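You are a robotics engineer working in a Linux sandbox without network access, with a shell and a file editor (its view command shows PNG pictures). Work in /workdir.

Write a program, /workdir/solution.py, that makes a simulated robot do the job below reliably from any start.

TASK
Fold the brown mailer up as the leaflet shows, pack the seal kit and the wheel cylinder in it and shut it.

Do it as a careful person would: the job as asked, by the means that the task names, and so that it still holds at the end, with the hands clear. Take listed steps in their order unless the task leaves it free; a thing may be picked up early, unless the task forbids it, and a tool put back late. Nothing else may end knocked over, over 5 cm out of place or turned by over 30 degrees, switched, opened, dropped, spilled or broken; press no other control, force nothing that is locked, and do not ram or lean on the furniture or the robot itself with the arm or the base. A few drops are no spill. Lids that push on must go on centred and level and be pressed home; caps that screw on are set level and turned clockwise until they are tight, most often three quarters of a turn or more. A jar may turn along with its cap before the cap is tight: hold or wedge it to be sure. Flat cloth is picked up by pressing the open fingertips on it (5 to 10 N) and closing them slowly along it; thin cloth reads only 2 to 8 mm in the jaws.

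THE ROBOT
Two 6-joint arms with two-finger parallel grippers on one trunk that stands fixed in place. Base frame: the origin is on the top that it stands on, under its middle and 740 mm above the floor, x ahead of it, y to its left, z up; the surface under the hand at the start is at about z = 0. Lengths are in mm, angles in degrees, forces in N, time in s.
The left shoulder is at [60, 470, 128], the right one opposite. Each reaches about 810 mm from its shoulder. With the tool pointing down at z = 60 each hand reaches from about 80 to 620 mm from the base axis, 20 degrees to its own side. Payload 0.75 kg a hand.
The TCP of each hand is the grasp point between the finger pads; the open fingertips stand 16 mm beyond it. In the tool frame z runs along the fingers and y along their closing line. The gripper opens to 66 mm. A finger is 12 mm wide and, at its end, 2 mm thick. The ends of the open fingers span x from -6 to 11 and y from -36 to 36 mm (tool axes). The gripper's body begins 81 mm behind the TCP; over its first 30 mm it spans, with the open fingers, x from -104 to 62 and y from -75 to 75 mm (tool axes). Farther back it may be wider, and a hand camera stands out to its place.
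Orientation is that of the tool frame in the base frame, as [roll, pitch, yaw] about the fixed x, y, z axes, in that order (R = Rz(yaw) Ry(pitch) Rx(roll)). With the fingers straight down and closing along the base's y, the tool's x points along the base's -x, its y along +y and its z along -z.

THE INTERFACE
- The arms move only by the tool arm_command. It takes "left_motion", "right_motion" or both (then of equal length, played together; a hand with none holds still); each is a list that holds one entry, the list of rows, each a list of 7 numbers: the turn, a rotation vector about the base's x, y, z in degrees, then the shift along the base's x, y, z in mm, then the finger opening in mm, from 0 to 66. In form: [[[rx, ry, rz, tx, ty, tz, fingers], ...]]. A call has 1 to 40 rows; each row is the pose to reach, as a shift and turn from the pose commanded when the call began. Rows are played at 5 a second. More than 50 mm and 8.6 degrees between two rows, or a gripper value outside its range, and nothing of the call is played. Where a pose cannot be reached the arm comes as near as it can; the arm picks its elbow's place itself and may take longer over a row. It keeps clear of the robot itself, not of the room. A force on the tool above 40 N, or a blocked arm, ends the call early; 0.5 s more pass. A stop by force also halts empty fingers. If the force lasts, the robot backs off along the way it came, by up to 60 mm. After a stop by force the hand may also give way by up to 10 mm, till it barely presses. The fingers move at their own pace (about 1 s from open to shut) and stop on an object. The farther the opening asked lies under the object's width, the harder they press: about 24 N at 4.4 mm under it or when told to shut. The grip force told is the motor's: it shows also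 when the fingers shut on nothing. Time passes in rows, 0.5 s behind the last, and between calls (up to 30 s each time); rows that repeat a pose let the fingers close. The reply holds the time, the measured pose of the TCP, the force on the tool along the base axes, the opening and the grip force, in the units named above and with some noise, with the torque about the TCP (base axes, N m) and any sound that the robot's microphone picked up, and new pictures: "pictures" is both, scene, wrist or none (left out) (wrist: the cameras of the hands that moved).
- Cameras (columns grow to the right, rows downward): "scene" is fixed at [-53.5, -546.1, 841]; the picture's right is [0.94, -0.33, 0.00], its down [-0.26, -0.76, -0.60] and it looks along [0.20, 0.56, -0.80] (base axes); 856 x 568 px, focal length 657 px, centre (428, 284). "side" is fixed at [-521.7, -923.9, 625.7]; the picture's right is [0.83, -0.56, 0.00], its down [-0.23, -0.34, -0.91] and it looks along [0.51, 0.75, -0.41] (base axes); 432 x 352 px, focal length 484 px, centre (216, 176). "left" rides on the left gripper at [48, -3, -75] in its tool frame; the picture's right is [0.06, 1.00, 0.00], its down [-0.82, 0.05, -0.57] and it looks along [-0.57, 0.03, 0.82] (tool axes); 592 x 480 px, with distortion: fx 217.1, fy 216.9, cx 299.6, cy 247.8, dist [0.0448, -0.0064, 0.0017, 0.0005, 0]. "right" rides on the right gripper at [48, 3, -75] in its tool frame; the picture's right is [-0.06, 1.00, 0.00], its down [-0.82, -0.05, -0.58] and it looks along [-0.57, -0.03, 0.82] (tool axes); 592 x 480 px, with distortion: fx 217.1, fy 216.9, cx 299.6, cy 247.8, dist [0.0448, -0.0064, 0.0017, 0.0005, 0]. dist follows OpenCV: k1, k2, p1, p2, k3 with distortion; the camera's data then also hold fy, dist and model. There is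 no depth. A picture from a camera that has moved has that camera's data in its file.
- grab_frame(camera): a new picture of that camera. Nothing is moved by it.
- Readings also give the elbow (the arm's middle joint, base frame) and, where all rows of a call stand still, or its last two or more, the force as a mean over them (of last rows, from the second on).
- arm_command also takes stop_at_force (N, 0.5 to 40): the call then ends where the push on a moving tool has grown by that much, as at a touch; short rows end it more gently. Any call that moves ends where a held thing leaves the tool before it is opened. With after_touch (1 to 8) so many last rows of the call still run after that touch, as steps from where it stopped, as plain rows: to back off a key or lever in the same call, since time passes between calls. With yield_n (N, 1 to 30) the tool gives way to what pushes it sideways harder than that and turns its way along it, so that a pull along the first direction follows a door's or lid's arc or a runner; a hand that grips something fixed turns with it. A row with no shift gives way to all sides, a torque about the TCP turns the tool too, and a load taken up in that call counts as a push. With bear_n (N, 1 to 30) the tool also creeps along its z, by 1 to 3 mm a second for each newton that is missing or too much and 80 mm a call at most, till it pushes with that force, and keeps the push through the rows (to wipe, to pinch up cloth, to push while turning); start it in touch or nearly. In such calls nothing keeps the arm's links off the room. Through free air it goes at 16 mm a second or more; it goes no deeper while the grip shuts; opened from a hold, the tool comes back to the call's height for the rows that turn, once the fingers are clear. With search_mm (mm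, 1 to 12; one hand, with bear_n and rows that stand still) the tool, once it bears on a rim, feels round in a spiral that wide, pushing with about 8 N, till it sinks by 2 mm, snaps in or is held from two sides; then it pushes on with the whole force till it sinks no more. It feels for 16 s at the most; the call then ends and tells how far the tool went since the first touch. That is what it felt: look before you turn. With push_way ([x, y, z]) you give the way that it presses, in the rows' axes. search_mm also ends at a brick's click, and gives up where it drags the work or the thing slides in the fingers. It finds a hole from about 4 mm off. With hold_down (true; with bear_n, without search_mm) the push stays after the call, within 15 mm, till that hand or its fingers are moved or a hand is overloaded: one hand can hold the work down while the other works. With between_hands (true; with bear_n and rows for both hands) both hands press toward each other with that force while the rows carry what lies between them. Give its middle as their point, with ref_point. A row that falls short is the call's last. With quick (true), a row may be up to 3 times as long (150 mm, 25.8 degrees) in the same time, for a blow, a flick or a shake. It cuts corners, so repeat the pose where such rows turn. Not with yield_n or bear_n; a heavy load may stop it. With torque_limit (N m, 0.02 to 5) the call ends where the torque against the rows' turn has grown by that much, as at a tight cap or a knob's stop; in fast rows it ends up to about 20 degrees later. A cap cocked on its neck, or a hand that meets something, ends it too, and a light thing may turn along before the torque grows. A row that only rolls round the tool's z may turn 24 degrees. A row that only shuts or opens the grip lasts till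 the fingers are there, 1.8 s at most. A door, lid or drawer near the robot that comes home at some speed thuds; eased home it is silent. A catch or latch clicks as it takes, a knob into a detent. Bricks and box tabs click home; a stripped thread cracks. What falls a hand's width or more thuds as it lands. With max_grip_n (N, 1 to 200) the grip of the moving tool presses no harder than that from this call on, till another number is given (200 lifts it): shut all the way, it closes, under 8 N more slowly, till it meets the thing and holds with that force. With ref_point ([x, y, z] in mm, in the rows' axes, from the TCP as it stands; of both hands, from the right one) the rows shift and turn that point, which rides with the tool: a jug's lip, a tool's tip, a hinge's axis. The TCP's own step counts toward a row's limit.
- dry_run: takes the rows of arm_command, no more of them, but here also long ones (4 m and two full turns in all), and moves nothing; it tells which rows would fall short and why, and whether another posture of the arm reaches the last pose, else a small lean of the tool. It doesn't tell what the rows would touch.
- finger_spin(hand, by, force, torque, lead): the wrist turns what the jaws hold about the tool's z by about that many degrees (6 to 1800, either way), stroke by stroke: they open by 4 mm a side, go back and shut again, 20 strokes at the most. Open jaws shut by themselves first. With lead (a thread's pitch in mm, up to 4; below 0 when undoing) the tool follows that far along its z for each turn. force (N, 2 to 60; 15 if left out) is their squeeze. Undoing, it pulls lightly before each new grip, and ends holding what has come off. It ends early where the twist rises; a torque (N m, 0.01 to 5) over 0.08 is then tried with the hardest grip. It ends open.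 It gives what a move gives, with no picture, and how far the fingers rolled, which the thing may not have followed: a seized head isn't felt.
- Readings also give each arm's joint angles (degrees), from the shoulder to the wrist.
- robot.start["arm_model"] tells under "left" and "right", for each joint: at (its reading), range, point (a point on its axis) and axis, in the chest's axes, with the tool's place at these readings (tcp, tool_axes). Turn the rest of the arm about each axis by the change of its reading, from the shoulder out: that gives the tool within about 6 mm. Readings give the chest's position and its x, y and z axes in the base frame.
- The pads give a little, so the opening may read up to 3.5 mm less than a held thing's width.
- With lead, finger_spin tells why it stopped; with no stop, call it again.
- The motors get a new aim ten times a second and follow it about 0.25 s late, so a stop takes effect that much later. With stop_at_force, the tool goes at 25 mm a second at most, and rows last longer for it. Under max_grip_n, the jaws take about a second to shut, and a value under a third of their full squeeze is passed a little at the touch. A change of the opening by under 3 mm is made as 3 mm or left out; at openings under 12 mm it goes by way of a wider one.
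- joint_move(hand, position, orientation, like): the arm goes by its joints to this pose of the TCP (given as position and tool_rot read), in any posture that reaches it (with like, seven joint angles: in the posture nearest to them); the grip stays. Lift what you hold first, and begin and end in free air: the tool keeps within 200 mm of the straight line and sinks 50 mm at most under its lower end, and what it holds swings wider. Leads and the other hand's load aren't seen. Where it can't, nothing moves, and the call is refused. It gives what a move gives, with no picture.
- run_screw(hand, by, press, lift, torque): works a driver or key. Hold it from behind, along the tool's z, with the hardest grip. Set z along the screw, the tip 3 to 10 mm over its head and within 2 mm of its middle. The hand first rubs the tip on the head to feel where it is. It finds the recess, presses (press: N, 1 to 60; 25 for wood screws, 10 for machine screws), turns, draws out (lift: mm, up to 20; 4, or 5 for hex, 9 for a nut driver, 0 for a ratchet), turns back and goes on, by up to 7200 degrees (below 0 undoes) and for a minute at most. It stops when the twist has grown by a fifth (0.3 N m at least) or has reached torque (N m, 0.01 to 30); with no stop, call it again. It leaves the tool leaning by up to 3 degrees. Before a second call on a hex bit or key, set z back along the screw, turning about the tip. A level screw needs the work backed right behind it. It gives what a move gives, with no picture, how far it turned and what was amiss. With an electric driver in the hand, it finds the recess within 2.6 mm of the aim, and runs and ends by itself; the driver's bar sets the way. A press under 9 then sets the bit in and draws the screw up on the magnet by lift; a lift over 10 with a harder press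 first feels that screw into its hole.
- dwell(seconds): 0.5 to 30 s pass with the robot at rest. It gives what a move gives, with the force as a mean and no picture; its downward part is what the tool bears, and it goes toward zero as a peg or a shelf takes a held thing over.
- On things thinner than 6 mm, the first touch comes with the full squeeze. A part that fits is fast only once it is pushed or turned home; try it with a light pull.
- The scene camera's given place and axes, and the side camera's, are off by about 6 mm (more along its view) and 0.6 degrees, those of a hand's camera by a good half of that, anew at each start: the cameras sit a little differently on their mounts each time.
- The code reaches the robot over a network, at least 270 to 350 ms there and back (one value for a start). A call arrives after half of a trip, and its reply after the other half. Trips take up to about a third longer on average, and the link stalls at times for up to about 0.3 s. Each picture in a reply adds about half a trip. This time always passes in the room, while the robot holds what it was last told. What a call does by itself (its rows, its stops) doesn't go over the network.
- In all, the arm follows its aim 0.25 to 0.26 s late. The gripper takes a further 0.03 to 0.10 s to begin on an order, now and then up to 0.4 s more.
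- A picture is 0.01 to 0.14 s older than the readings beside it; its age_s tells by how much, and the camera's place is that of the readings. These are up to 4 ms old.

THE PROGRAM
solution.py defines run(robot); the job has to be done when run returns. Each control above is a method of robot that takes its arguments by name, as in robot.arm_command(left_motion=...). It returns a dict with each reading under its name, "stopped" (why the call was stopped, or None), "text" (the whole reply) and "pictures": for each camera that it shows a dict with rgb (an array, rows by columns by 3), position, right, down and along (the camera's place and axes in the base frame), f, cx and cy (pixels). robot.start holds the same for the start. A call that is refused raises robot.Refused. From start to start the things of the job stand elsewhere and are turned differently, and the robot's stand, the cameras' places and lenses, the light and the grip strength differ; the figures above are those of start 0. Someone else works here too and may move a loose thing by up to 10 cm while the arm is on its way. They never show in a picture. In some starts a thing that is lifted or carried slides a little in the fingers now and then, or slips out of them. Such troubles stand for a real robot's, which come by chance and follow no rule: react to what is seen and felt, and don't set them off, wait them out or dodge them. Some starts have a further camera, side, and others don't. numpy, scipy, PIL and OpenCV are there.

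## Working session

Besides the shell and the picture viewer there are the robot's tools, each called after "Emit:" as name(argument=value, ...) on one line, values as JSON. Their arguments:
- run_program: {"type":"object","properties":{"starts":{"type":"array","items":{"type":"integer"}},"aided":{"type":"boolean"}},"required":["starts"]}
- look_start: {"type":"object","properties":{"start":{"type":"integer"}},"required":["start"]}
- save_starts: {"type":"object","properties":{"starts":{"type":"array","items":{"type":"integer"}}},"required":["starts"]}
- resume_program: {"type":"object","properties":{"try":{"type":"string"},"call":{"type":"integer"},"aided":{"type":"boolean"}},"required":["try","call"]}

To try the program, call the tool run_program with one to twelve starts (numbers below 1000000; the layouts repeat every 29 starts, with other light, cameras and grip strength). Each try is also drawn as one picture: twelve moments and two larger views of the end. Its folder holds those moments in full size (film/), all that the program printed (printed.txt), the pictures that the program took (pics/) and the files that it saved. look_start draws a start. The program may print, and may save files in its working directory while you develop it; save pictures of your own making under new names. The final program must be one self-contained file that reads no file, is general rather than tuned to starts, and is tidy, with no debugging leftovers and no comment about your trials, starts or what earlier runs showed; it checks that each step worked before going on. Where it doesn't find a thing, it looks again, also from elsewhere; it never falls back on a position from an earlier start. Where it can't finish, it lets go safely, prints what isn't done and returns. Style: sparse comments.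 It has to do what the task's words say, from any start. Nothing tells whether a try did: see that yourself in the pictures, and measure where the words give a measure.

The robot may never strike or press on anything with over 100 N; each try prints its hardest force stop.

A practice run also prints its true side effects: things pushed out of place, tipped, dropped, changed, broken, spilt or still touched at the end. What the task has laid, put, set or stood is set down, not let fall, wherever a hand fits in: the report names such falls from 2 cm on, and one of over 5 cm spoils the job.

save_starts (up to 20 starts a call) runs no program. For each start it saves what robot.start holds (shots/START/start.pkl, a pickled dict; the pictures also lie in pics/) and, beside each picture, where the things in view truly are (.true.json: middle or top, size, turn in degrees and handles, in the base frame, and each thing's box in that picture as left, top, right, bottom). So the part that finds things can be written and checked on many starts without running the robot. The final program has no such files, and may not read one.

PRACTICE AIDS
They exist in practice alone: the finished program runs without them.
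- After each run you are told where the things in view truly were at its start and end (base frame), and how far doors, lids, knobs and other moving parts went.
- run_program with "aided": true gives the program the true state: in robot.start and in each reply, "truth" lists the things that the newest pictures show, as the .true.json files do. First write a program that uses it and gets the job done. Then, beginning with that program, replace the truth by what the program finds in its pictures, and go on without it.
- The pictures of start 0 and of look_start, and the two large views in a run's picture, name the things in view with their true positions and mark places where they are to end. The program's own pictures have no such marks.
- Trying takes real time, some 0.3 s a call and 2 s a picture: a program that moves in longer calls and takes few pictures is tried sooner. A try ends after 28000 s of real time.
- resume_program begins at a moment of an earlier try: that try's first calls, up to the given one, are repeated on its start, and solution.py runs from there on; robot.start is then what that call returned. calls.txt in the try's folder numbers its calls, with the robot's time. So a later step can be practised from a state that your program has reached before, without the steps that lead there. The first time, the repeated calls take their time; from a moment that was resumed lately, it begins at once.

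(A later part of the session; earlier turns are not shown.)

```bash
cd /workdir; cat dev/job.py
```

```text
TOUR = [((285, 280, 210, 35, 0, -35), (295, 10, 190, 70, 5, -65)), ((195, 215, 135, 180, 55, -150), (135, -50, 100, 115, 15, -85)),
        ((235, 190, 140, -80, 55, 135), (155, -95, 110, 160, 45, -110)), ((105, 270, 150, -60, 55, -140), (215, -35, 110, 40, 35, 155)),
        ((140, 255, 105, 5, 45, 180), (315, 45, 185, 125, 40, 25)), ((245, 290, 130, -135, 35, -10), (215, -95, 160, 75, 45, -10))]
def start(b):
    """Finds the blank, and from pictures of it the errors of the arms and of the cameras."""
    def overview():
        v = take_view(b, 'scene', (.1, .01)); return v if find_flat(v, A(150, 150, 0), (200, 180)) else None
    for _ in range(3):
        b.rigs = {k: Guess(np.zeros(18), SCENE_DOUBT if k == 'scene' else ARM_DOUBT) for k in ('left', 'right', 'scene')}
        first = overview(); views = [first] if first else []; place = Guess(first.place.x if first else (150, 150, 0), (60, 60, 30))
        for poses in TOUR:
            b.go({h: h.swing(A(*k[:3]), aim(*k[3:]), 66) for h, k in zip(b.hands, poses)}, speed=42, turn=7.8)
            for h in b.hands:
                h.learn(); v = take_view(b, h.name, (.35, .1))
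                if find_flat(v, place.x, (40, 12) if views else (200, 180)):
                    if not views: place = Guess(v.place.x, (60, 60, 30))
                    views.append(v); flat = calibrate(views, place); h.real = h.kin.warped(b.rigs[h.name].x)
                else: log('  tour miss', h.name, support([v]))
        last = first and overview()
        if last and np.abs(last.place.x - place.x).max() > 4 or min(sum(v.hand is h for v in views) for h in b.hands) < 4: log('  again'); continue
        pin(b, place)
        refine(views, flat, (3, 3)); good, seen = support(views)
        if good > .85 * seen: break
    else: raise Failed
    for h in b.hands: h.real = h.kin.warped(b.rigs[h.name].x)
    log('  cal', place.x, good, seen, *(b.rigs[k].x for k in b.rigs), np.sqrt(np.mean([v.own.x ** 2 for v in views], 0)) * 10)
    b.rigs = {k: Guess(g.x, 1e-3) for k, g in b.rigs.items()}; b.box.p, b.box.yaw = A(*place.x[:2], 0), place.x[2]
DEPTH = cv2.distanceTransform(cv2.morphologyEx(np.uint8(PANEL_MAP >= 0), cv2.MORPH_CLOSE, np.ones((5, 5))), cv2.DIST_L2, 5)
def depth(P):
    """How far points lie inside the flat blank's outline."""
    u, v = np.clip(P[..., :2] + CHART, 0, 499).astype(int).T; return DEPTH[v, u].T
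def drag(b, x, y, goal, hands, tol):
    """Moves the flat blank with hands that press on it already. It takes two to turn it. It draws back early and goes forward late."""
    m = b.box
    for _ in range(4):
        yaw = goal if len(hands) > 1 else m.yaw
        if abs(yaw - m.yaw) < tol * .42 and np.linalg.norm(A(x, y, 0) - m.p) < tol or min(depth(m.local(h.tip())) for h in hands) < 11: break
        spot = {h: (m.local(h.tip()), h.aimed()[0] - h.tip()) for h in hands}
        turn, step = (yaw - m.yaw) * 1.12, (A(x, y, 0) - m.p) * 1.05; n = int(max(abs(turn) / 3, np.linalg.norm(step) / 10)) + 1
        pace = lambda t: A(t if turn < 8 else t * t if step[0] > 0 else 1 - (1 - t) ** 3, t, t)
        def at(p, lead, t):
            shift = step * pace(t) + Rz(m.yaw + turn * t) @ p - m.way(*p)
            return m.at(*p) + shift + lead * (1 - t, 1 - t, 1) + unit(shift) * 7 * t,
        before = A(*m.p[:2], m.yaw); b.go({h: [at(*spot[h], k / n) for k in range(1, n + 1)] for h in hands}, bear_n=8, **DOWNWARD); show(b, 'moved', *hands)
        look(b, place=A(x, y, yaw), was=before)
SPOTS = np.array([p for p in grid(range(-100, 260, 10), range(-210, 211, 10), (3,)) if depth(p) > 16])
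def turn1(b):
    """Slides the flat blank to where the left hand can get at its flaps."""
    m, L, R = b.box, b.L, b.R; stance = {L: aim(-10, 0, 0), R: aim(108, 30, 0)}; goal = A(*STATIONS['back']); b.station = 'back'
    for k in range(10):
        turn = (goal[2] - m.yaw + 180) % 360 - 180; m.yaw = goal[2] - turn
        if abs(turn) < 4 + k / 3 and np.linalg.norm(m.p[:2] - goal[:2]) < 10 + k: return
        for part in [f for f in (1, .7, .5, .3) if abs(turn) * f < 52] + [0]:
            yaw = m.yaw + turn * part; end = A(min(goal[0], 372 - 280 * np.cos(np.radians(max(abs(yaw) - 16, 0)))), goal[1], 0)
            P = np.array([SPOTS @ Rz(m.yaw).T + m.p, SPOTS @ Rz(yaw).T + end]); x, y = P[..., 0], P[..., 1]; slip = (P[1] - P[0]) @ Rz((m.yaw + yaw) / 2)
            safe = np.minimum(depth(SPOTS + .17 * slip), depth(SPOTS + .35 * slip)) > 14
            far = np.linalg.norm(P[..., :2] - L.kin.point[0][:2], axis=2).min(0); left = safe & (far > 215) & ((x > 70) & (x < 280) & (np.hypot(x, y) > 170)).all(0); right = safe & ((x > 135) & (x < 285) & (np.abs(y - 50) < 75)).all(0)
            gap = np.where(left[:, None] & right, (y[:, :, None] - y[:, None]).min(0), 0) if part else -np.linalg.norm(SPOTS[:, None], axis=2) + 999 * left[:, None]
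            i, j = np.unravel_index((gap + (gap > 165) * (200 + 1.3 * np.minimum(far, 275)[:, None])).argmax(), gap.shape)
            if gap[i, j] > 165: break
        spots = {L: SPOTS[i], R: SPOTS[j]} if part else {L: SPOTS[i]}; goals = lambda: {h: (m.at(*p), stance[h]) for h, p in spots.items()}; log('  stage', part, end, yaw, *spots.values(), gap[i, j])
        b.go({h: h.swing(p + 90 * UP, Q, 0) for h, (p, Q) in goals().items()}); before = m.p; look(b)
        if np.linalg.norm(m.p - before) > 15: continue
        try: hold(b, goals(), 6, 'drag'); drag(b, *end[:2], yaw, list(spots), 6 if part == 1 else 14); let_go(b, spots, 70); look(b)
        except Blocked:
            for h in spots: back_out(b, h)
            look(b, place=A(*end[:2], yaw), was=A(*m.p[:2], m.yaw))
    raise Failed
def flip(b, h, hinge, out, length, Q, to=36):
    """Bends a flat flap up: one fingertip presses on the card by the crease, the jaws draw the other against the flap's edge,
    and the hand turns about the crease. Q gives the hand for each tilt."""
    off = pad(Q(15), 66); other = lambda: h.tip(TIP - (off - TIP) * h.width() / 66); mine = lambda: h.tip(TIP + (off - TIP) * h.width() / 66); tilt = 1.8
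    def tell(t): log('   ', t, 'out', b.box.local(mine()), 'in', b.box.local(other()), 'tilt %.1f' % tilt, 'F', (h.get('force') @ Rz(b.box.yaw)).round(), 'w', h.width(), h.get('gripper_force'))
    for gap in A(0, 4, 8) + (2.5 if give(h) > .45 else 5):
        touch(b, h, hinge + out * (length + gap), Q(7), off); table = mine()[2]
        if table < .7: break
    force = float(np.interp(give(h), (.3, .6), (11, 14))); p = h.aimed(off)[0] + 2 * UP; b.go({h: [(p, Q(7)), (p - 2 * out, Q(tilt))]}, off=off, hold=0); b.go({h: [(None,)]}, hold=6, bear_n=force, **DOWNWARD); tell('down'); card = other()[2]
    for _ in range(5):
        miss = mine()[2] - table - max(0, other()[2] - card)
        if -.3 < miss < .4: break
        tilt += (miss - .1) * .7; b.go({h: [(None, Q(tilt))]}, off=2 * TIP - off, hold=2, bear_n=force, **DOWNWARD)
    b.go({h: [(None, None, 45)]}, hold=4, max_grip_n=force * .7); tell('nip')
    p, R = h.true(); pivot = (hinge + 1.5 * UP - p) @ R
    if h.width() > 54.5:
        b.go({h: [(h.aimed(pivot)[0] - 11 * out, Q(tilt - to))]}, off=pivot, turn=4, bear_n=force * .75, hold=0, **DOWNWARD); tell('flip'); peek(b, 'flip', h.name)
    p, R = h.tip(pivot), h.aimed()[1]; rock = lambda a: rotv(out * a) @ R
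    b.go({h: [(p + 10 * UP, None, min(66, h.width() + 4)), (p + 17 * UP, rock(14), 66), (p + 22 * UP, rock(-14)), (p + 60 * UP + 14 * out, Q(0))]}, off=pivot, speed=12, hold=0, max_grip_n=200); b.resync(h)
FLAPS = dict(innerR=(A(-28, -160), 90, 63, 90), front=(A(-51.5, -38), 0, 65.1, -90), tuck=(A(216.1, -22), 180, 58.1, 90), innerL=(A(-10, 160), -90, 63, -90))
def raise_edge(b, h, name):
    """Sees to it that a finger fits under the edge of a flap."""
    m = b.box; at, heading, length, roll = FLAPS[name]; roll = roll if h is b.L else -90
    Q = lambda t: m.aim(heading, t, roll); off = pad(Q(15), 66); out = lambda: -m.way(*Rz(heading)[:, 0]); flat = at - length * Rz(heading)[:2, 0]; raised = lambda: m.on(name, *flat, 0)[2] > 6.5
    if raised(): return
    travel(b, h, (m.at(*flat, 60) + 10 * out(), Q(6)), grip=66, off=off); look(b)
    for _ in range(3):
        flip(b, h, m.at(*at, 0), out(), length, Q); look(b, **{name: 13})
        if raised(): return
    raise Blocked
def scoop(b, h, name, flat, heading, roll, skew=0):
    """Gets the lower finger under the raised edge of a flap."""
    raise_edge(b, h, name); m = b.box; R = m.aim(heading + skew, 40, roll); off = pad(R, 66); out = -m.way(*Rz(heading)[:, 0]); edge = m.on(name, *flat, 0); edge[2] = max(edge[2] * .3 + 1.5, edge[2] - 18)
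    travel(b, h, (edge + 12 * out + 60 * UP + 20 * out * (edge[2] > 10), R), grip=66, off=off)
    b.go({h: [(edge + 12 * out + 12 * UP,)]}, off=off, speed=14); b.settle({h: (edge + 10 * out + 5 * UP, R)}, off=off, n=1, tol=0); b.settle({h: (edge + 6 * out, R)}, off=off, n=2); show(b, 'low', h, off=off)
    b.go({h: [(edge - 17 * out,)]}, off=off, speed=6); show(b, 'under', h, off=off)
def flips(b):
    travel(b, b.R, (A(300, -150, 150), aim(90, 20, 0)))
    for name in ('innerR', 'front', 'tuck'): raise_edge(b, b.L, name)
def crease(b, h, name, at, a0, forces):
    """Folds a wall over nearly flat, as its crease springs back by half."""
    m = b.box; follow(b, h, arc(at, a0, 140), tries=0); p0 = h.tip(); way = m.way(-.3 * PANELS[name][2][0], 0, -.95); angles = np.arange(175, 120, -5)
    try:
        for f in forces:
            b.go({h: [(None,)]}, hold=7, bear_n=f, push_way=[*map(float, way)]); got = np.interp(h.tip()[2], [at(a)[0][2] for a in angles], angles)
            peek(b, 'deep%d' % f, 'scene', **{name: 160}); log('    got', got, 'F', h.get('force'), m.local(h.tip()))
            if got >= 159: break
        h.sunk(h.tip() - p0 + way * (f - 8) * give(h))
    except Blocked: pass
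    b.go({h: arc(at, 150, 75, 12)})
def hold_outer(b, u):
    m, R = b.box, b.R; Q = m.aim(85 if u < 0 else 97, 45, 0)
    if b.holding(R, u): return
    let_go(b, [R]); travel(b, R, (m.at(u, -155, 70), Q)); look(b); hold(b, {R: (m.at(u, -141, 3), Q)}, 18, u); look(b)
def chain(a): return dict(back=a, lid=a * .2, tuck=12)
def back_up(b):
    m, L = b.box, b.L; hold_outer(b, -8); scoop(b, L, 'tuck', (274.2, -22), 180, 90); Q = L.aimed()[1]; off = pad(Q, 66); at = lambda a: (m.on('tuck', 254, -22, 0, **chain(a)), Q)
    b.go({L: arc(at, m.angle['back'] + 2, 58, 6)}, off=off, speed=15); peek(b, 'up', 'scene', **chain(58))
    b.go({L: arc(at, 58, 22, 6) + [(at(20)[0] + m.way(45, 0, 0),)]}, off=off, speed=20); look(b, back=27, lid=1, tuck=10)
def back_over(b):
    """Lifts the lid with the finger deep under the tuck flap, so that its tip need not cross a crease, then slides down to the back wall."""
    m, L = b.box, b.L; hold_outer(b, -8); k = dict(m.angle); a0 = max(67, k['back'] - 6); stance = blend(m, 110, 170, (180, 48, 180), (180, 32, 180)); Q = stance(a0)
    at = lambda a: face(m, 'lid', np.interp(a, (95, 135), (129, 124)), -60, stance(a))(0, back=a); along, up = Q @ unit([.33, 0, -1]), Q @ unit([1, 0, .33])
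    def lift(t):
        now = dict(back=k['back'] + (a0 - k['back']) * t, lid=k['lid'] + 9 * t); P = np.array([m.on(n, u, -30, 0, **now) for n, u in (('lid', 199 + 4 * t), ('lid', 216), ('tuck', 274))])
        return P[0] + up * ((P - P[0]) @ up).min() - 9 * Q[:, 0], Q
    if k['back'] < 62:
        p = lift(0)[0] - 9 * up; travel(b, L, (p + 80 * along - 13 * up, Q)); b.go({L: [(p,)]}, speed=15); peek(b, 'under', 'scene')
        b.go({L: [lift(t) for t in np.linspace(0, 1, 7)]}, speed=15); peek(b, 'up', 'scene', back=a0, lid=9)
    else: travel(b, L, (at(a0)[0] + m.way(50, 0, 10), Q))
    b.go({L: [at(a0)]}, speed=12); peek(b, 'down', 'scene', back=66, lid=4, tuck=14)
    crease(b, L, 'back', at, a0, (20, 23, 25, 26)); b.go({L: [(at(75)[0] + m.way(30, 0, 0),)]}); b.resync(L); look(b, back=93, lid=1, bearL=-38, bearR=-38)
def turn2(b):
    m, L, R = b.box, b.L, b.R; let_go(b, [R], 70); travel(b, R, (A(270, -110, 150), aim(90, 30, 0)))
    pose = lambda: (m.on('tuck', 250, 5), rotv(m.way(0, 90 - m.angle['back'] - m.angle['lid'] - m.angle['tuck'], 0)) @ m.aim(-90, 14, 0))
    if L.tip()[2] < 200 and m.local(L.tip())[0] > 50: travel(b, L, (m.at(130, -30, 255), m.aim(-150, 20, 60)))
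    elif L.tip()[2] < 200: travel(b, L, (m.at(-70, 40, 265), pose()[1]))
    carry(b, L, pose, 'front', 14); travel(b, L, (m.at(-110, 40, 230), m.aim(-45, 10, -45)), grip=36)
def front_up(b):
    m, L = b.box, b.L; hold_outer(b, 6); scoop(b, L, 'front', (-116.6, -38), 0, -90, skew=-18); Q = L.aimed()[1]; off = pad(Q, 66); at = lambda a: (m.on('front', -100, -38, -5 * min(a / 45, 1), front=a), Q)
    follow(b, L, arc(at, 5, 92), off, tries=0); peek(b, 'up', 'scene', front=90)
    b.go({L: arc(at, 92, 40) + [(at(40)[0] + m.way(-30, 10, 5),), (at(40)[0] + m.way(-30, 10, 40),)]}, off=off); look(b, front=48)
def front_over(b):
    m, L = b.box, b.L; hold_outer(b, 6); at = lambda a: face(m, 'front', np.interp(a, (95, 135), (-104, -111)), -62, blend(m, 60, 170, (-32, 42, -160), (-26, 30, -160)))(a); a0 = max(m.angle['front'] - 3, 35); p, Q = at(a0)
    travel(b, L, (p + m.way(-22, 15, 50), Q), (p + m.way(-22, 5, 3), Q)); b.go({L: [(p,)]}, speed=12); peek(b, 'ready')
    crease(b, L, 'front', at, a0, (22, 24, 25, 26)); b.go({L: [(at(75)[0] + m.way(-20, 10, 60),)]}); b.resync(L); look(b, front=93, fearL=-38, fearR=-38)
def hold_in(b, s, v, force):
    """Straddles the front wall and presses on the floor with the inner finger."""
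    h = s.hold; Q = s.aim(-114, 22, 197) if s.k > 0 else s.aim(-136, 12, 198); p = s.at(-30, v, 3); off = finger(Q, s.way(1, 0, 0), 66)
    if b.holding(h, v): return
    if h in b.holds: b.go({h: [(h.tip() + 25 * UP,)]}, speed=15); b.resync(h)
    else: travel(b, h, (p + s.way(-75, 40, 100), Q), (p + s.way(-8, 0, 74), Q), grip=66, off=off); look(b)
    hold(b, {h: (s.at(-30, v, 3), Q)}, force, v); look(b)
def hold_ears(b, s): hold_in(b, s, *((14, 20) if s.k > 0 else (47, 20)))
def hold_side(b, s): hold_in(b, s, *((40, 18) if s.k > 0 else (47, 20)))
def hold_left(b):
    m = b.box; let_go(b, [b.R], 70); travel(b, b.R, (A(270, -110, 150), aim(90, 30, 0)))
    carry(b, b.L, lambda: (m.on('front', -92, 15), rotv(m.way(0, -4, 0)) @ m.aim(-90, 25, 180)), 'R', front=86)
def sweep(b, s, name, e, stance, more=()):
    """Sweeps an ear round from the side with the inner face of one finger, low down, so that its wall does not lean."""
    h = s.work; hold_ears(b, s)
    def at(a, r, z, w):
        Q = stance(a); side = finger(Q, s.way(e, 0, 0), w) - TIP
        return s.at(e * (51.5 - r * np.sin(np.radians(a))), -88 - r * np.cos(np.radians(a)), z) - Q @ side, Q, w
    p, Q, _ = at(-68, 45, 17, 60); travel(b, h, (p + s.way(-15 * e, -70, 50), Q), (p + s.way(0, -40, 8), Q), grip=60); b.go({h: [(p,)]}, speed=12); peek(b, 'ready')
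    way = [at(*k) for k in ((-50, 26, 17, 60), (-20, 24, 17, 60), (5, 26, 17, 44), (25, 30, 19, 28), (42, 33, 21, 28), (58, 34, 23, 28), (74, 34, 25, 28), (90, 34, 27, 28), *more)]
    follow(b, h, way, tries=1, most=10); peek(b, 'ear', 'scene', **{s.n(name): 145 if more else 90})
< truncated lines 176-232 >
...ches on the floor. Then the jaws slide down it with a lighter grip, which drags the tab into its slot."""
    h = s.work; move = lambda by, *rest, **kw: b.go({h: [(h.aimed()[0] + by, *rest)]}, renew=False, **kw)
    for k, (grip, force) in enumerate(((12, 23), (13.5, 26), (11, 24))):
        if k:
            move(0, hold=3, max_grip_n=7)
            for _ in range(3): move((26 - h.tip()[2]) * UP, speed=8)
            move(0, hold=5, max_grip_n=200)
        for _ in range(4):
            if h.width() > 10.5: move(4 * UP, hold=3); show(b, 'lift', h)
        move(0, straddle(s, -2), hold=3, max_grip_n=grip)
        try: move(0, hold=7, bear_n=force, **DOWNWARD)
        except Blocked: pass
        peek(b, 'bear', h.name, **s.all(top=80, inner=99)); show(b, 'bear', h)
        if b.clicks: b.seated.add(s.end); break
    move(15 * UP, speed=8, hold=0); move(0, None, 34, hold=3); move(80 * UP, straddle(s, 6), speed=15, hold=0, max_grip_n=200); b.resync(h)
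def wall_pose(s, lean): return s.at(-8, -83.5, 44), rotv(s.m.way(0, -lean, 0)) @ s.aim(90, 0, 90)
def cross(b):
    m, s = b.box, Side(b, 'R'); let_go(b, [b.L], 110); travel(b, b.L, (m.at(-30, 120, 190), b.L.aimed()[1]), grip=66)
    carry(b, b.R, lambda: wall_pose(s, 16), 'L'); park(b, s)
def flip_left(b): raise_edge(b, b.L, 'innerL')
def hold_right(b):
    travel(b, b.L, (b.box.at(-20, 230, 150), b.box.aim(-90, 30, 0))); hold_ears(b, Side(b, 'L'))
def leave(b):
    L, R, m = b.L, b.R, b.box; travel(b, L, (m.at(-40, 230, 190), m.aim(-90, 20, 0))); let_go(b, [R], 120); look(b)
BOARD = 12
GOODS = {KIT: dict(along=4, lean=0, width=46, v=-19), CYLINDER: dict(along=17, lean=12, width=26, v=37)}
def sight(b, name, near, reach): return locate(take_view(b, 'right', SLACK['right']), name, A(*near[:2], BOARD), reach)
def in_tray(m, p): return (np.abs(m.local(p)[:2]) < (54, 86)).all()
def seek(b, name):
    """Looks for a thing outside the tray, from several places."""
    for p in (A(210, -170, 210), A(150, -260, 210), A(290, -270, 210), A(230, -50, 240), A(170, -130, 150)):
        travel(b, b.R, (A(*b.R.tip()[:2], max(b.R.tip()[2], 170)), b.R.aimed()[1]), (p, aim(90, 0, 0)), grip=66)
        found = [k for k in sight(b, name, A(180, -130), 290) if not in_tray(b.box, k[0])]; log('  seek', name, found[:1])
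        if found: return found[0]
def fell_in(b, name):
    """Looks into the tray for a thing that has slipped from the fingers."""
    m, h = b.box, b.R; travel(b, h, (A(*h.tip()[:2], 150), h.aimed()[1]), (m.at(-10, 0, 130), grasp(KIT, m.yaw)), grip=66)
    return any(in_tray(m, p) and (name == KIT or np.linalg.norm(m.local(p)[:2] - (0, GOODS[KIT]['v'])) > 15) for p, _ in sight(b, name, m.p, 90))
def awkward(b, p, R):
    """The cost of a pose of the right hand: how far its wrist rolls, and how near its body comes to the pole, the arm's foot and the mailer."""
    q = b.R.real.solve(p, R); F = layout(A(*b.box.p[:2], b.box.yaw), b.box.angle.values()); rim = np.einsum('nij,nj->ni', F[0][RIM_PANEL, :, :2], RIM_AT) + F[1][RIM_PANEL]
    room = lambda P: min(np.linalg.norm(P - np.clip(P, *np.transpose(part)), axis=1).min() for part in HAND_BODY)
    gap = min(room((P - p) @ R) - r for P, r in ((np.linspace((0, 0, 50), (-45, 0, 330), 20), 46), (b.R.kin.point[0] * grid([1], [1], (.3, .7, 1)), 75), (rim, 0)))
    return 999 if q is None else abs(q[5]) + 20 * max(0, abs(q[5]) - 150) + 12 * max(0, 30 - gap)
def grasp(name, yaw): return Rz(yaw) @ rotv([GOODS[name]['lean'], 0, 0]) @ aim(0, 13 + GOODS[name]['along'] / 3, 180)
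def laden(h, name): return -6 < h.width() - GOODS[name]['width'] < 19
def pick(b, name, p, yaw):
    """Takes a thing across its width, beside its middle. Returns how high above its foot the fingertips are, or None."""
    h, k = b.R, GOODS[name]; spot = lambda z, a=0: p + Rz(yaw + a) @ A(k['along'], 0, z); yaw += min((0, 180), key=lambda a: awkward(b, spot(24, a), grasp(name, yaw + a)))
    travel(b, h, (spot(160), grasp(name, yaw)), grip=66)
    for z, doubt in ((110, 30), (48, 12)):
        b.go({h: [(spot(z), grasp(name, yaw))]}, speed=20); h.learn(); found = sight(b, name, p, 45); log('  sight', z, found[:1])
        if not found or np.linalg.norm(found[0][0] - p) > doubt: return None
        p, yaw = found[0][0], yaw + (found[0][1] - yaw + 90) % 180 - 90
    Q = grasp(name, yaw); b.settle({h: (spot(34), Q)}); b.go({h: [(spot(22),), (spot(14), Q, k['width'] + 17)]}, speed=8); sink(b, h, -4)
    low = -sole(Q, h.grip)[2]; b.settle({h: (h.tip() + 1.5 * UP, Q)}, n=1); b.go({h: [(None, None, 0)]}, hold=7); show(b, 'grip', h)
    if not laden(h, name): b.go({h: [(None, None, 66)]}, hold=4); return None
    b.load = name; b.go({h: [(h.aimed()[0] + 130 * UP,)]}, speed=15); peek(b, 'lifted', 'right')
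    return low + 1.5
def set_down(b, h, z):
    """Lowers what the hand holds till it rests, and lets go."""
    sink(b, h, z); show(b, 'down', h); peek(b, 'down', 'right'); b.go({h: [(None, None, min(66, h.width() + 12))]}, hold=4); b.load = None; b.go({h: [(h.aimed()[0] + 90 * UP,)]}, speed=15)
def stow(b, name, low):
    """Carries the held thing into the tray. Tells whether it got there."""
    m, h, k = b.box, b.R, GOODS[name]; shift = 0; pose = lambda z: (m.at(k['along'] - shift, k['v'], 3 + low + z), grasp(name, m.yaw))
    for _ in range(3):
        try:
            p, Q = pose(85); way = [(A(*h.tip()[:2], 140), h.aimed()[1]), (p + m.way(-10, -60, 30), Q), (p, Q)]
            travel(b, h, *way[2 * in_tray(m, h.tip()):]); look(b)
            if not laden(h, name): return False
            b.settle({h: pose(80)}); shift = slide(take_view(b, 'right', SLACK['right']), name, h.tip() - m.way(k['along'], 0, low), m.yaw); log('  slide', shift)
            b.settle({h: pose(72)}, n=2); b.go({h: [pose(24)]}, speed=12); b.settle({h: pose(20)}, n=1, tol=2); b.go({h: [pose(9)]}, speed=6)
            if not laden(h, name): return False
            set_down(b, h, low - 3); return True
        except Blocked:
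            if not b.load: return True
            b.go({h: [(A(*h.tip()[:2], 120),)]}, speed=12)
    raise Failed
def put(b, name):
    h = b.R; slipped = False
    for _ in range(6):
        found = seek(b, name)
        if not found:
            if slipped and fell_in(b, name): return print('The %s slipped from the fingers, and lies in the tray.' % name)
            continue
        try: low = pick(b, name, *found)
        except Blocked: low = None; back_out(b, h)
        if low and laden(h, name) and stow(b, name, low): return
        b.load = None; slipped |= bool(low)
    raise Failed
def pack(b):
    m, h = b.box, b.R
    for name in GOODS:
        if name not in b.packed: put(b, name); b.packed.add(name); placed(b, name)
    travel(b, h, (m.at(-50, -60, 130), h.aimed()[1]), (m.at(-60, -200, 150), m.aim(90, 30, 0))); look(b)
def park(b, s): travel(b, s.work, (s.at(-50, -270, 150), s.aim(90, 30, 0)), grip=36)
def grip_wall(b, s):
    """Takes the side wall in the jaws and bears down on it. The other hand lets go of its wall."""
    h = s.work; p, Q = wall_pose(s, 33)
    if b.holding(h, 'wall'): return
    loose(b, Side(b, 'L' if s.k > 0 else 'R')); travel(b, h, (p - 100 * Q[:, 2] + s.way(0, -60, 0), Q), grip=40); clasp(b, h, lambda: wall_pose(s, 33)); b.press([h], 12, 'wall'); show(b, 'wall', h); look(b)
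def loose(b, s):
    if b.holding(s.work, 'wall'): unclasp(b, s.work); park(b, s)
def wing(b, s):
    """Turns a wing in with the flank of a finger on its edge, then pinches it flat on the lid."""
    m, h = b.box, s.work; grip_wall(b, Side(b, 'L' if s.k > 0 else 'R')); lid = m.angle['lid']; Q = lambda heading: s.aim(heading, np.interp(heading, (60, 103), (36, 56)), 0)
    def at(a, give, heading):
        m.angle['lid'] = lid + give; return s.face('wing', 160, -115, Q(heading))(a)
    p, R = at(s.angle('wing') - 16, 0, 90); travel(b, h, (p + s.way(0, -70, 40), R)); b.go({h: [(p,)]}, speed=15); h.learn(); peek(b, 'ready')
    turn = [at(*k) for k in ((15, 7, 88), (30, 12, 76), (45, 15, 62), (60, 13, 55), (75, 8, 60), (88, 3, 76))]; m.angle['lid'] = lid + 2; R = Q(103)
    at = lambda a, w, R=R: (s.on('wing', 168, -111, -2, wing=a) - R @ (finger(R, s.way(-1, 0, 0), w) - TIP), R, w)
    way = [at(*k) for k in ((92, 58), (105, 49), (120, 42), (138, 33), (154, 25))]; lag = steer(b, h, turn + [at(90, w, Q(a)) for w, a in ((19, 80), (38, 82), (58, 86))] + way)
    b.go({h: [(s.on('lid', 168, -42, 3) + lag, R, 0)]}, hold=7); peek(b, 'pinch', h.name, **s.all(wing=175))
    b.go({h: way[::-1] + [(way[0][0] + s.way(0, -50, 30),)]}, speed=14); look(b, **s.all(wing=95, lid=lid + 3))
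def astride(m, tilt): return rotv(m.way(0, tilt, 0)) @ m.aim(-90, np.interp(tilt, (-25, 0), (16, 32)), 0)
def tuck_down(b):
    """Folds the tuck flap by pressing down on its edge with the flat of a finger, which leaves the lid standing."""
    m, h = b.box, b.L; grip_wall(b, Side(b, 'R')); Q = m.aim(-31, 63, -90); k = m.angle; under = TIP + A(0, 2 + .44 * 22, 0) * -np.sign(Q[2, 1]) - A(0, 0, 22)
    at = lambda lid, a: (m.on('tuck', 274, 33, 0, lid=lid, tuck=a) - Q @ (under - TIP), Q); p = at(k['lid'], k['tuck'])[0]
    travel(b, h, (p + m.way(-70, 95, 10), Q), (p + m.way(-55, 50, 14), Q)); look(b); p = at(k['lid'], k['tuck'])[0]
    b.go({h: [(p + m.way(-40, 20, 18),), (p + 14 * UP,)]}); b.settle({h: (p + 10 * UP, Q)}, n=1); peek(b, 'ready')
    way = [at(*k) for k in ((k['lid'], k['tuck']), (k['lid'], 28), (0, 45), (0, 62), (0, 80))] + [(m.on('tuck', 252, 22, -2, lid=0, tuck=a), Q) for a in (98, 115, 135)]
    steer(b, h, way); b.go({h: way[:2:-1] + [(way[3][0] + m.way(-20, 70, 25),)]}, speed=14); look(b, lid=0, tuck=72)
def corner(m, lid, a, tilt, r=29):
    """The jaws astride the crease between lid and tuck flap, the front finger r from it on the flap."""
    Q = astride(m, tilt); y = Q[:, 1] * np.sign(Q[:, 1] @ m.way(1, 0, 0)); p = m.on('tuck', 216 + r, 10, 0, lid=lid, tuck=a); F, t = m.frames(lid=lid)['lid']
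    w = (t - p) @ F[:, 2] / (y @ F[:, 2]); return p + y * w / 2, Q, w
def close(b):
    """Takes the corner of lid and tuck flap in the jaws, leads the flap in behind the front wall, and presses the lid home."""
    m, h = b.box, b.L; loose(b, Side(b, 'R')); Q = lambda t: astride(m, t); k = m.angle
    at = lambda lid, a, r, t, w, off=1.5: (m.on('tuck', 216 + r, 10, -off, lid=lid, tuck=a) - Q(t) @ (finger(Q(t), m.way(-1, 0, 0), w) - TIP), Q(t), w)
    p = at(k['lid'], k['tuck'], 36, 0, 66, 18)[0]; travel(b, h, (p + m.way(-15, 140, 10), Q(0)), (p + m.way(0, 110, 10), Q(0)), grip=66); look(b)
    p = at(k['lid'], k['tuck'], 36, 0, 66, 18)[0]; b.go({h: [(p + m.way(0, 80, 10),), (p,)]}); h.learn(); peek(b, 'ready')
    steer(b, h, [at(*k) for k in ((k['lid'] + 4, 82, 36, 4, 66), (6, 100, 32, 10, 60), (6, 120, 29, 16, 46))])
    steer(b, h, [corner(m, lid, 122, tilt) for lid, tilt in ((6, 20), (18, 10), (30, -2), (42, -13), (52, -22), (60, -26), (67, -28))])
    at = lambda a, t, w: (m.on('lid', 190, 10, -1, lid=a) - Q(t) @ (finger(Q(t), m.way(1, 0, 0), w) - TIP), Q(t), w)
    steer(b, h, [at(*k) for k in ((67, -12, 48), (68, 2, 66), (75, 8, 66), (82, 10, 66), (88, 10, 66), (92, 10, 66), (95, 10, 66))]); show(b, 'shut', h)
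    b.go({h: [(h.tip() + 80 * UP,)]}, speed=10); b.call('dwell', seconds=3); look(b, lid=90, tuck=92, wingL=90, wingR=90)
def side_steps(end):
    yield ear_b1, end, dict(bear=(30, 130))
    yield ear_b2, end, dict(bear=(82, 130))
    yield ear_f, end, dict(fear=(80, 130))
    yield side_up, end, dict(outer=(20, 80))
    if end == 'R': yield from ((front_upright, end, {}), (back_upright, end, {}))
    yield side_over, end, dict(outer=(82, 100), inner=(70, 115))
STEPS = [(start, '', {}), (turn1, '', {}), (flips, '', {}), (back_up, '', dict(back=(15, 110))), (back_over, '', dict(back=(88, 110))), (turn2, '', {}),
         (front_up, '', dict(front=(30, 110))), (front_over, '', dict(front=(88, 110))), (hold_left, '', {}), *side_steps('R'), (lid_back, 'R', dict(lid=(-40, -7))),
         (cross, '', {}), (flip_left, '', {}), (hold_right, '', {}), *side_steps('L'), (leave, '', {}), (pack, '', {}),
         (wing, 'R', dict(wing=(88, 130))), (wing, 'L', dict(wing=(88, 130))), (tuck_down, '', dict(tuck=(62, 120))), (close, '', dict(lid=(86, 100)))]
MOVERS = dict(back=turn1, front=turn2, R=hold_left, L=cross)
def astray(b):
    if not b.station or b.station == 'back' and b.box.angle['back'] > 12: return False
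    x, y, yaw = STATIONS[b.station]; return max(abs(yaw - b.box.yaw) / 11, np.linalg.norm(A(x, y, 0) - b.box.p) / 30) > (1.6 if b.packed else 1)
def clear(b):
    for end in 'LR': loose(b, Side(b, end))
    for h in b.hands: let_go(b, [h], 110)
def recover(b, lost, **expect):
    """Draws the hands back and finds the mailer anew, if need be from further off."""
    for k in range(4):
        try:
            if lost: clear(b)
            for h in b.hands:
                if h not in b.holds: back_out(b, h)
            for h, y in zip(b.hands, (330, -90)) if k else ():
                travel(b, h, (A(*h.tip()[:2], max(h.tip()[2], 200)), h.aimed()[1]), (A(190 + 45 * k, y, 240), aim(-90 * np.sign(y), 15, 0)), grip=66)
            return look(b, 30, **expect)
        except Blocked: lost = True
    raise Failed
def perform(b, step, end, goal):
    """Does a step until the creases stand within its goal."""
    s = Side(b, end or 'R'); goal = s.all(**goal); within = lambda: all(lo <= b.box.angle[k] <= hi for k, (lo, hi) in goal.items())
    met = lambda: within() and (step is not side_over or end in b.seated)
    for _ in range(4):
        if goal and met(): return
        try:
            if step not in MOVERS.values() and astray(b): log('  ASTRAY'); clear(b); MOVERS[b.station](b)
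            step(b, s) if end else step(b)
            if met(): return
            log('  NOT MET', {k: round(b.box.angle[k]) for k in goal})
        except Blocked as cause:
            log('  BLOCKED', type(cause).__name__); peek(b, 'blocked', 'scene', 'left', 'right')
            if step is start: raise Failed
            recover(b, isinstance(cause, Lost), **{k: (b.box.angle[k] + lo) / 2 for k, (lo, _) in goal.items()})
    if not (goal and within()): raise Failed
    if not met(): b.seated.add(end); print('A side wall is shut, but its tab was not heard to click.')
def withdraw(b):
    for _ in range(2):
        try:
            if b.load: set_down(b, b.R, 0)
            clear(b)
            for h in b.hands: back_out(b, h)
            return
        except Blocked: continue
def run(robot):
    b = Bot(robot)
    for step, end, goal in STEPS:
        try: perform(b, step, end, goal)
        except (Failed, robot.Refused, np.linalg.LinAlgError):
            todo = ['folding the tray'] * (len(b.seated) < 2) + ['packing the ' + name for name in GOODS if name not in b.packed] + ['shutting the lid']
            print('Stopped at %s. Not done: %s.' % (step.__name__, ', '.join(todo))); break
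    withdraw(b)
```

```bash
cd /workdir; sed -n 176,233p dev/job.py
```

```text
    b.go({h: way[:6:-1] + ([(s.at(-22, -102, 30),), (s.at(-25, -130, 90),)] if more else [(s.at(15 * e, -125, 27),), (s.at(10 * e, -170, 70),)])}, speed=20); look(b, **(s.all(fear=85, front=80 if s.k > 0 else 88) if more else s.all(bear=48)))
def ear_b1(b, s): sweep(b, s, 'bear', 1, lambda a: s.aim(85, 53, 0))
def ear_b2(b, s):
    m, h = b.box, s.work; hold_ears(b, s); lean = 80 if s.k > 0 else 90; m.angle['back'] = lean; R0, R1 = ((34, 40, 155), (41, 45, 155)) if s.k > 0 else [(26, 35, 147)] * 2
    at = s.face('bear', 82.5, -121, blend(s, -35, 145, R0, R1), top=26); a0 = s.angle('bear') - 15; p, Q = at(a0)
    travel(b, h, (p + s.way(-15, -60, 25), Q), (p + s.way(-10, -28, 0), Q)); b.go({h: [(p,)]}, speed=15); peek(b, 'ready')
    follow(b, h, arc(at, a0, 168, 16), tries=1, most=10); peek(b, 'over', 'scene', **s.all(bear=163))
    b.go({h: arc(at, 168, 60, 14) + [(s.at(10, -150, 50),)]}); look(b, **s.all(bear=87, back=lean))
def ear_f(b, s): sweep(b, s, 'fear', -1, blend(s, 90, 150, (78, 50, -8), (91, 48, -8)), [(102, 34, 29, 0), (116, 35, 31, 0), (128, 35, 33, 0), (140, 36, 33, 0), (152, 36, 33, 0), (164, 36, 33, 0), (176, 36, 33, 0)])
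def upright(b, s, name):
    """Nudges the front or back wall to just short of upright, where the side wall fits over its ear."""
    m, h = b.box, s.work; hold_side(b, s); Q = s.aim(88, 30, 0) if name == 'front' else s.aim(80, 50, 0); over = {1: 2 if name == 'front' else 5.5, -1: -3}
    def at(a, way):
        if name == 'front': return s.face('front', -102, -58, Q, inner=way < 0)(a)
        return s.face('lid', 200, -60, Q, inner=way < 0)(m.angle['lid'], back=a)
    for _ in range(4):
        a = m.angle[name]; way = np.sign(88 - a); p = at(a - way * (11 if name == 'front' else 5), way)[0]; via = [(p + s.way(0, -75, 50), Q), (p + s.way(0, -20, 30), Q)]
        if 85.8 < a < (91 if name == 'front' else 90): break
        travel(b, h, *via); b.settle({h: (p, Q)}, n=2); follow(b, h, [at(87.5 + way * over[way], way)], tries=2, most=6, near=1); peek(b, 'nudge', 'scene')
        b.go({h: [(p,)] + via[::-1]}, speed=12); look(b, 5, **{name: 87}); over[way] += np.clip((87.5 - m.angle[name]) * way, -4, 4)
def front_upright(b, s): upright(b, s, 'front')
def back_upright(b, s): upright(b, s, 'back')
def lid_back(b, s):
    """Bends the lid back, out of the hands' way."""
    m, h = b.box, s.work; hold_side(b, s); Q = s.aim(38, 42, 150); k = dict(m.angle); mix = lambda name, to, t: k[s.n(name)] + (to - k[s.n(name)]) * t
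    at = lambda t: (s.on('wing', 188, -100, 7, lid=mix('lid', -42, t), wing=mix('wing', -28, t)), Q)
    travel(b, h, (at(-.25)[0] + s.way(0, -10, 0), Q)); b.go({h: [at(t) for t in np.linspace(0, 1, 5)]}, speed=15); peek(b, 'bent', 'scene', lid=-40, wingR=-25)
    b.go({h: [at(t) for t in (.75, .5, .25, 0)] + [(s.at(0, -130, 150),)]}, speed=15); look(b, **s.all(lid=-14, wing=-3))
def curl(a): return dict(outer=a, top=6 + a * .06, inner=10 + a * .2)
def side_up(b, s):
    h = s.work; b.clicks = 0; hold_side(b, s); scoop(b, h, s.n('inner'), (-6, -223 * s.k), 90 * s.k, -90 * s.k); Q = h.aimed()[1]; off = pad(Q, 66); at = lambda a: (s.on('inner', -6, -200, 0, **curl(a)), Q)
    b.go({h: arc(at, s.angle('outer') + 2, 74, 8)}, off=off, speed=15); peek(b, 'up', 'scene', **s.all(**curl(74)))
    b.go({h: arc(at, 74, 25, 8) + [(at(25)[0] + s.way(0, -45, z),) for z in (0, 90)]}, off=off, speed=20); look(b, **s.all(**curl(36)))
def straddle(s, tilt): return rotv(s.m.way(0, np.interp(tilt, (12, 32), (-15, -5)), 0)) @ s.aim(90, tilt, 90)
def side_over(b, s):
    """Rolls the side flap over the ears with open jaws. The first push is close to the creases, or only one of the two would fold.
    A flap that has sprung half open again is taken up from where it is."""
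    m, h = b.box, s.work; hold_side(b, s); Q = lambda t: straddle(s, t); lead = lambda w: finger(Q(0), s.way(0, 1, 0), w); bent = s.angle('top') + s.angle('inner')
    def at(outer, g, lever, tilt, w):
        top = min(g - 27, 96); return s.on('inner', -10, -160 - lever, 0, outer=outer, top=top, inner=g - top) - Q(tilt) @ (lead(w) - TIP), Q(tilt), w
    way = [(80, 35, 27, 10, 66), (90, 45, 25, 10, 66), (90, 65, 29, 12, 66), (90, 85, 36, 12, 66), (90, 103, 43, 12, 64), (90, 120, 48, 12, 56), (90, 135, 50, 10, 48), (90, 147, 50, 8, 40), (90, 155, 49, 6, 33)]
    if bent < 75:
        e = s.on('inner', -10, -223, 0); top = lambda a: s.on('inner', -10, -223, 0, **curl(a)) + s.way(0, -6, -13)
        travel(b, h, (e + s.way(0, -60, 60), s.aim(90, 12, 0)), (e + s.way(0, -40, 0), Q(8)), (e + s.way(0, -25, -13), Q(8)), grip=66, off=lead(66)); h.learn()
        b.go({h: [(top(a),) for a in np.linspace(s.angle('outer'), 75, 4)]}, off=lead(66), speed=15); look(b, **s.all(**curl(75)))
    elif bent < 165 or s.angle('outer') < 80:
        rear = lambda a, lever, t, w: (s.on('outer', -10, -88 - lever, 0, outer=a) + Q(t) @ (lead(w) - TIP), Q(t), w); a = s.angle('outer'); way = way[5 + (bent > 125):]; p, R, _ = rear(a - 12, 54, 32, 66)
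        travel(b, h, (p + s.way(0, -65, 60), R), (p + s.way(0, -35, 8), R), grip=66); h.learn()
        steer(b, h, [rear(*k) for k in ((a, 54, 32, 66), (a / 2 + 45, 52, 32, 66), (90, 50, 32, 66), (90, 43, 20, 58))])
    else: travel(b, h, (s.at(-10, -85, 110), Q(4)), grip=40); b.settle({h: (s.at(-10, -85, 80), Q(4))}, n=2); b.go({h: [(s.at(-10, -85, 19),)]}, speed=12); way = []
    lag = steer(b, h, [at(*k) for k in way[:-4]]) + steer(b, h, [at(*k) for k in way[-4:]], m.way(1, 0, 0), renew=False)
    b.go({h: [(s.at(-10, -85, 24) + lag * A(1, 1, 0), Q(2), 0)]}, hold=8, renew=False); peek(b, 'pinch', h.name, **s.all(outer=90, top=76, inner=103, fear=90, bear=90)); show(b, 'pinch', h)
    seat(b, s); sprung = [] if s.end in b.seated else [s.all(outer=53, top=56, inner=45), s.all(outer=50, top=45, inner=72)]
    if sprung: travel(b, h, (s.at(-10, -110, 165), Q(4)), (s.at(-10, -230, 130), s.aim(90, 45, 0)), grip=66)
    look(b, others=sprung, **s.all(outer=90, top=76, inner=103, fear=90, bear=90))
def seat(b, s):
    """Pinches the side wall shut, lifting if its tab catches on the floor. Then the jaws slide down it with a lighter grip, which drags the tab into its slot."""
    h = s.work; move = lambda by, *rest, **kw: b.go({h: [(h.aimed()[0] + by, *rest)]}, renew=False, **kw)
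```

```bash
cd /workdir; cat dev/dbg.py; cat b.sh; cat dev/goods.py
```

```text
import pickle, os, json
LOG = open('log.txt', 'w')
np.set_printoptions(precision=1, suppress=True, linewidth=200)
def log(*a): print(*a, file=LOG, flush=True)
MOCK = os.getcwd().startswith('/tmp/mock')
WATCH, ALL = False, ('scene', 'left', 'right')
TRUTH, KEEP, N, STEP = {}, {}, [0], ['']
NAMES = {'front wall': 'front', 'back wall': 'back', 'lid': 'lid', 'tuck flap': 'tuck'}
for _s, _n in (('left', 'L'), ('right', 'R')):
    NAMES.update({_s + k: v + _n for k, v in ((' front ear', 'fear'), (' back ear', 'bear'), (' lid wing', 'wing'), (' outer wall', 'outer'), (' wall top', 'top'), (' inner wall', 'inner'))})
KNOWN = tuple(h + k + ':' for h in ('left_', 'right_') for k in ('position', 'tool_rot', 'force', 'torque', 'gripper_width', 'gripper_force', 'joint angles', 'elbow')) + ('time_s', 'chest', 'taken', 'stops so', 'left_mean', 'right_mean', 'left joints allow', 'right joints allow', 'left_still', 'right_still')
def take(r):
    for x in r.get('truth') or []:
        k = x['name'].replace('brown mailer ', ''); TRUTH[NAMES.get(k, k)] = x
_call = Bot.call
def _logged(s, name, **a):
    N[0] += 1; r = _call(s, name, **a); take(r)
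    if name == 'grab_frame' and STEP[0] == 'start' and not MOCK: pickle.dump((r, s.last), open('%03d_tour_%s.pkl' % (N[0], a['camera']), 'wb'))
    if name == 'grab_frame' and KEEP and not MOCK: pickle.dump((r, dict(s.last, step=STEP[0], **KEEP)), open('%03d_%s_%s.pkl' % (N[0], KEEP['tag'], a['camera']), 'wb'))
    for l in r.get('text', '').split('\n'):
        if l and not l.startswith(KNOWN) and name != 'grab_frame' and not MOCK: log(N[0], '>>', l.replace('; the commanded pose is now the measured one', '').replace('(the readings are from after the stop)', '')[:230])
    return r
Bot.call = _logged
def show(b, tag, *hs, off=TIP):
    m = b.box
    for h in hs or (b.L, b.R):
        log(N[0], tag, h.name[0], 'tip', m.local(h.tip(off)), 'err', (h.tip(off) - h.aimed(off)[0]) @ Rz(m.yaw), 'F', (h.get('force') @ Rz(m.yaw)).round(), 'w', h.width())
def snap(b, tag, cams, **info):
    TRUTH.clear()
    for c in cams:
        r = b.call('grab_frame', camera=c)
        pickle.dump((r, dict(b.last, step=STEP[0], box=copy.deepcopy(vars(b.box)), holds=[h.name for h in b.holds], **info)), open('%03d_%s_%s.pkl' % (N[0], tag, c), 'wb'))
    t = TRUTH.get('brown mailer')
    log(N[0], tag, 't', b.last['time_s'], t and (t['centre'], t['yaw'] + 90, t['tilt']), ' '.join('%s=%.0f' % (k, TRUTH[k]['now']) for k in PANELS if abs(TRUTH.get(k, {}).get('now', 0)) >= 1.5))
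def peek(b, tag, *cams, **expect):
    if MOCK: b.r.expect(b, STEP[0] + ':' + tag, expect)
    elif WATCH or tag in ALWAYS: snap(b, tag, cams or ('scene',))
def pin(b, place):
    t = TRUTH.get('brown mailer'); log('  free place', place.x, t and (t['centre'], t['yaw'] + 90))
    if t and PIN: place.mean = A(*t['centre'][:2], place.x[2] + (t['yaw'] + 90 - place.x[2] + 180) % 360 - 180); place.doubt = A(.3, .3, .3)
_look, _sight, _slide, _take_view = look, sight, slide, take_view
def look(b, doubt=12, place=None, was=None, others=(), **expect):
    m = b.box
    if MOCK: return b.r.expect(b, STEP[0] + ':look', dict(expect, **({} if place is None else dict(pose=place))))
    TRUTH.clear(); KEEP.update(tag='look', box=copy.deepcopy(vars(m)), holds=[h.name for h in b.holds], seated=set(b.seated), args=dict(doubt=doubt, place=place, was=was, others=others, **expect))
    try: _look(b, doubt, place, was, others, **expect)
    finally:
        KEEP.clear(); t = TRUTH.get('brown mailer'); now = {k: TRUTH[k]['now'] for k in PANELS if 'now' in TRUTH.get(k, {})} if t else m.angle
        log(N[0], 'look', 't', b.last['time_s'], (t['centre'], t['yaw'] + 90, t['tilt']) if t else ([*map(float, m.p.round())], round(m.yaw), 0), ' '.join('%s=%.0f' % x for x in now.items() if abs(x[1]) >= 1.5))
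        if t:
            e = A(*((m.p - t['centre']) @ Rz(m.yaw))[:2], (m.yaw - t['yaw'] - 90 + 180) % 360 - 180)
            bad = ['%s=%.0f/%.0f' % (k, m.angle[k], a) for k, a in now.items() if abs(m.angle[k] - a) > (3.5 if k in ('front', 'back') else 14 if k[:3] in ('top', 'inn') else 7)]
            log('  WRONG' if bad or np.abs(e).max() > 3.5 else '  fine', e, *bad)
def true_place(b, name):
    t = TRUTH.get(name) or {t['name']: t for t in b.r.start.get('truth') or []}.get(name)
    return t and [A(*t['centre'][:2], BOARD) + Rz(t['yaw']) @ A(0, 6.5 * (name != KIT), 0), t['yaw']]
def sight(b, name, near, reach):
    if MOCK: peek(b, 'sight'); return [true_place(b, name)]
    KEEP.update(tag='sight', name=name, near=near, reach=reach); r = _sight(b, name, near, reach); KEEP.clear(); t = true_place(b, name)
    if r and t: log('  sight error', (r[0][0] - t[0]) @ Rz(t[1]), round((r[0][1] - t[1] + 90) % 180 - 90))
    return r
if MOCK: Hand.learn = lambda s: None; take_view = lambda *a: None; slide = lambda *a: 0; laden = lambda *a: True
def placed(b, name):
    peek(b, 'goods', 'right', 'scene'); log('  PLACED', name, TRUTH.get(name) and (b.box.local(A(*TRUTH[name]['centre'])), TRUTH[name]['yaw'], TRUTH[name]['tilt']))
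def mock_start(b):
    b.rigs = {}
    for poses in TOUR: b.go({h: h.swing(A(*k[:3]), aim(*k[3:]), 66) for h, k in zip(b.hands, poses)}, speed=42, turn=7.8); peek(b, 'tour')
ALWAYS, PIN, STOP = ('blocked', 'goods', 'lifted'), False, None
def run(robot):
    """Runs the steps; /workdir/resume.pkl (if there) is the state saved after one of them."""
    old = pickle.load(open('/workdir/resume.pkl', 'rb')) if os.path.exists('/workdir/resume.pkl') else None
    if old: robot.start.setdefault('arm_model', old['arm_model'])
    b = Bot(robot); model = robot.start['arm_model']; take(robot.start); todo = [(f.__name__ + e, f, e, g) for f, e, g in STEPS]; names = [k[0] for k in todo]
    if STOP: todo = todo[:names.index(STOP) + 1]
    if MOCK: robot.bot = b; todo[0] = ('start', mock_start, '', {})
    if old:
        b.rigs = {k: Guess(x, 1e-3) for k, x in old['rigs'].items()}
        for h in b.hands: vars(h).update(old[h.name]); h.real = h.kin.warped(b.rigs[h.name].x)
        vars(b.box).update(old['box']); vars(b).update(old['bot']); N[0] = old['n']; b.holds = {h: old['holds'][h.name] for h in b.hands if h.name in old['holds']}
        todo = todo[names.index(old['step']) + 1:]
        if MOCK: robot.place(old)
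    for name, *step in todo:
        log('==', name); STEP[0] = name
        try: perform(b, *step)
        except Failed as e: log('FAILED', name); print('FAILED', name); MOCK or snap(b, 'failed', ('scene', 'left', 'right')); break
        st = dict(step=name, n=N[0], arm_model=model, box=vars(b.box), last={k: v for k, v in b.last.items() if k != 'pictures'}, holds={h.name: k for h, k in b.holds.items()},
                  bot={k: v for k, v in vars(b).items() if k not in ('r', 'last', 'box', 'L', 'R', 'rigs', 'hands', 'holds')}, rigs={k: g.x for k, g in b.rigs.items()})
        for h in b.hands: st[h.name] = {k: v for k, v in vars(h).items() if k not in ('bot', 'kin', 'real')}
        pickle.dump(st, open('state_%s.pkl' % name, 'wb'))
    withdraw(b); peek(b, 'end')
#!/bin/bash
# b.sh 'python lines': dev build
cd /workdir; (cat dev/geo.py dev/box.py dev/arm.py dev/see.py dev/track.py dev/goods.py dev/act.py dev/job.py dev/dbg.py; for a in "$@"; do if [ -f "$a" ]; then cat "$a"; else echo "$a"; fi; done) > solution.py; python3 -m py_compile solution.py
KIT, CYLINDER = 'seal kit', 'wheel cylinder'
OUTLINE = {KIT: (73, 47, 8), CYLINDER: (76, 28, 13)}
def plan(v, centre, yaw, half):
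    """Blue light and brownness of a picture as seen from above, on the level of centre and turned by yaw, a pixel to the mm."""
    R = Rz(yaw); H = v.M.T @ np.c_[R[:, :2], centre - R @ A(half, half, 0) - v.p]
    flat = cv2.GaussianBlur(cv2.warpPerspective(v.img, H, (2 * half + 1,) * 2, flags=cv2.INTER_LINEAR | cv2.WARP_INVERSE_MAP, borderValue=(np.nan,) * 3), (5, 5), 0)
    return flat[..., 0] - flat[..., 1] / 5, flat[..., 1]
def locate(v, name, near, reach):
    """Looks for patches of the thing's size that are less brown than the wood round them. near is on the level that it lies on. Returns places and yaws, the likeliest first."""
    length, width, height = OUTLINE[name]; half = int(reach + 50); blue, brown = plan(v, near + height * UP, 0, half); seen = np.isfinite(brown); found = []
    if seen.sum() < 3000: return []
    unseen = cv2.dilate(np.uint8(~seen), np.ones((7, 7)))
    for cut in np.percentile(brown[seen], 70) - A(.2, .35, .5, .65):
        cool = cv2.morphologyEx(np.uint8(brown < cut), cv2.MORPH_OPEN, cv2.getStructuringElement(cv2.MORPH_ELLIPSE, (13, 13)))
        for c in cv2.findContours(cool, cv2.RETR_EXTERNAL, cv2.CHAIN_APPROX_NONE)[0]:
            M = cv2.moments(c)
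            if not .6 < M['m00'] / length / width < 1.6: continue
            patch = cv2.fillPoly(cool * 0, [c], 1); ring = (cv2.dilate(patch, np.ones((21, 21))) > patch) & seen; shine = np.nanpercentile(blue[patch > 0], 20) - np.median(blue[ring])
            if (shine > 0) != (name == KIT): continue
            yaw = np.degrees(np.arctan2(2 * M['mu11'], M['mu20'] - M['mu02'])) / 2; size = np.ptp(c[:, 0] @ Rz(yaw)[:2, :2], axis=0) + 1
            misfit = np.hypot(*(size - (length, width)) / (12, 7)) + 5 * max(0, .8 - M['m00'] / size.prod()) + 5 * unseen[c[:, 0, 1], c[:, 0, 0]].mean()
            found.append((misfit, near + A(M['m10'], M['m01'], 0) / M['m00'] - A(half, half, 0), yaw))
    return [place for misfit, *place in sorted(found, key=lambda k: k[0]) if misfit < 2]
def slide(v, name, centre, yaw):
    """How far along its length a held thing lies from centre, which is under its middle. It has to hang over card."""
    length, height = {KIT: (72, 16), CYLINDER: (86, 14)}[name]; brown = plan(v, centre + height * UP, yaw, 80)[1][78:83].mean(0); shifts = np.arange(-24, 25)
    rise = lambda x: np.clip(np.nan_to_num(brown[x + 1:x + 6].mean() - brown[x - 5:x].mean()), -.4, .4)
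    score = np.array([rise(80 + d + length // 2) - rise(80 + d - length // 2) for d in shifts]) - .004 * np.abs(shifts)
    return shifts[score.argmax()] if score.max() > .3 else 0
```

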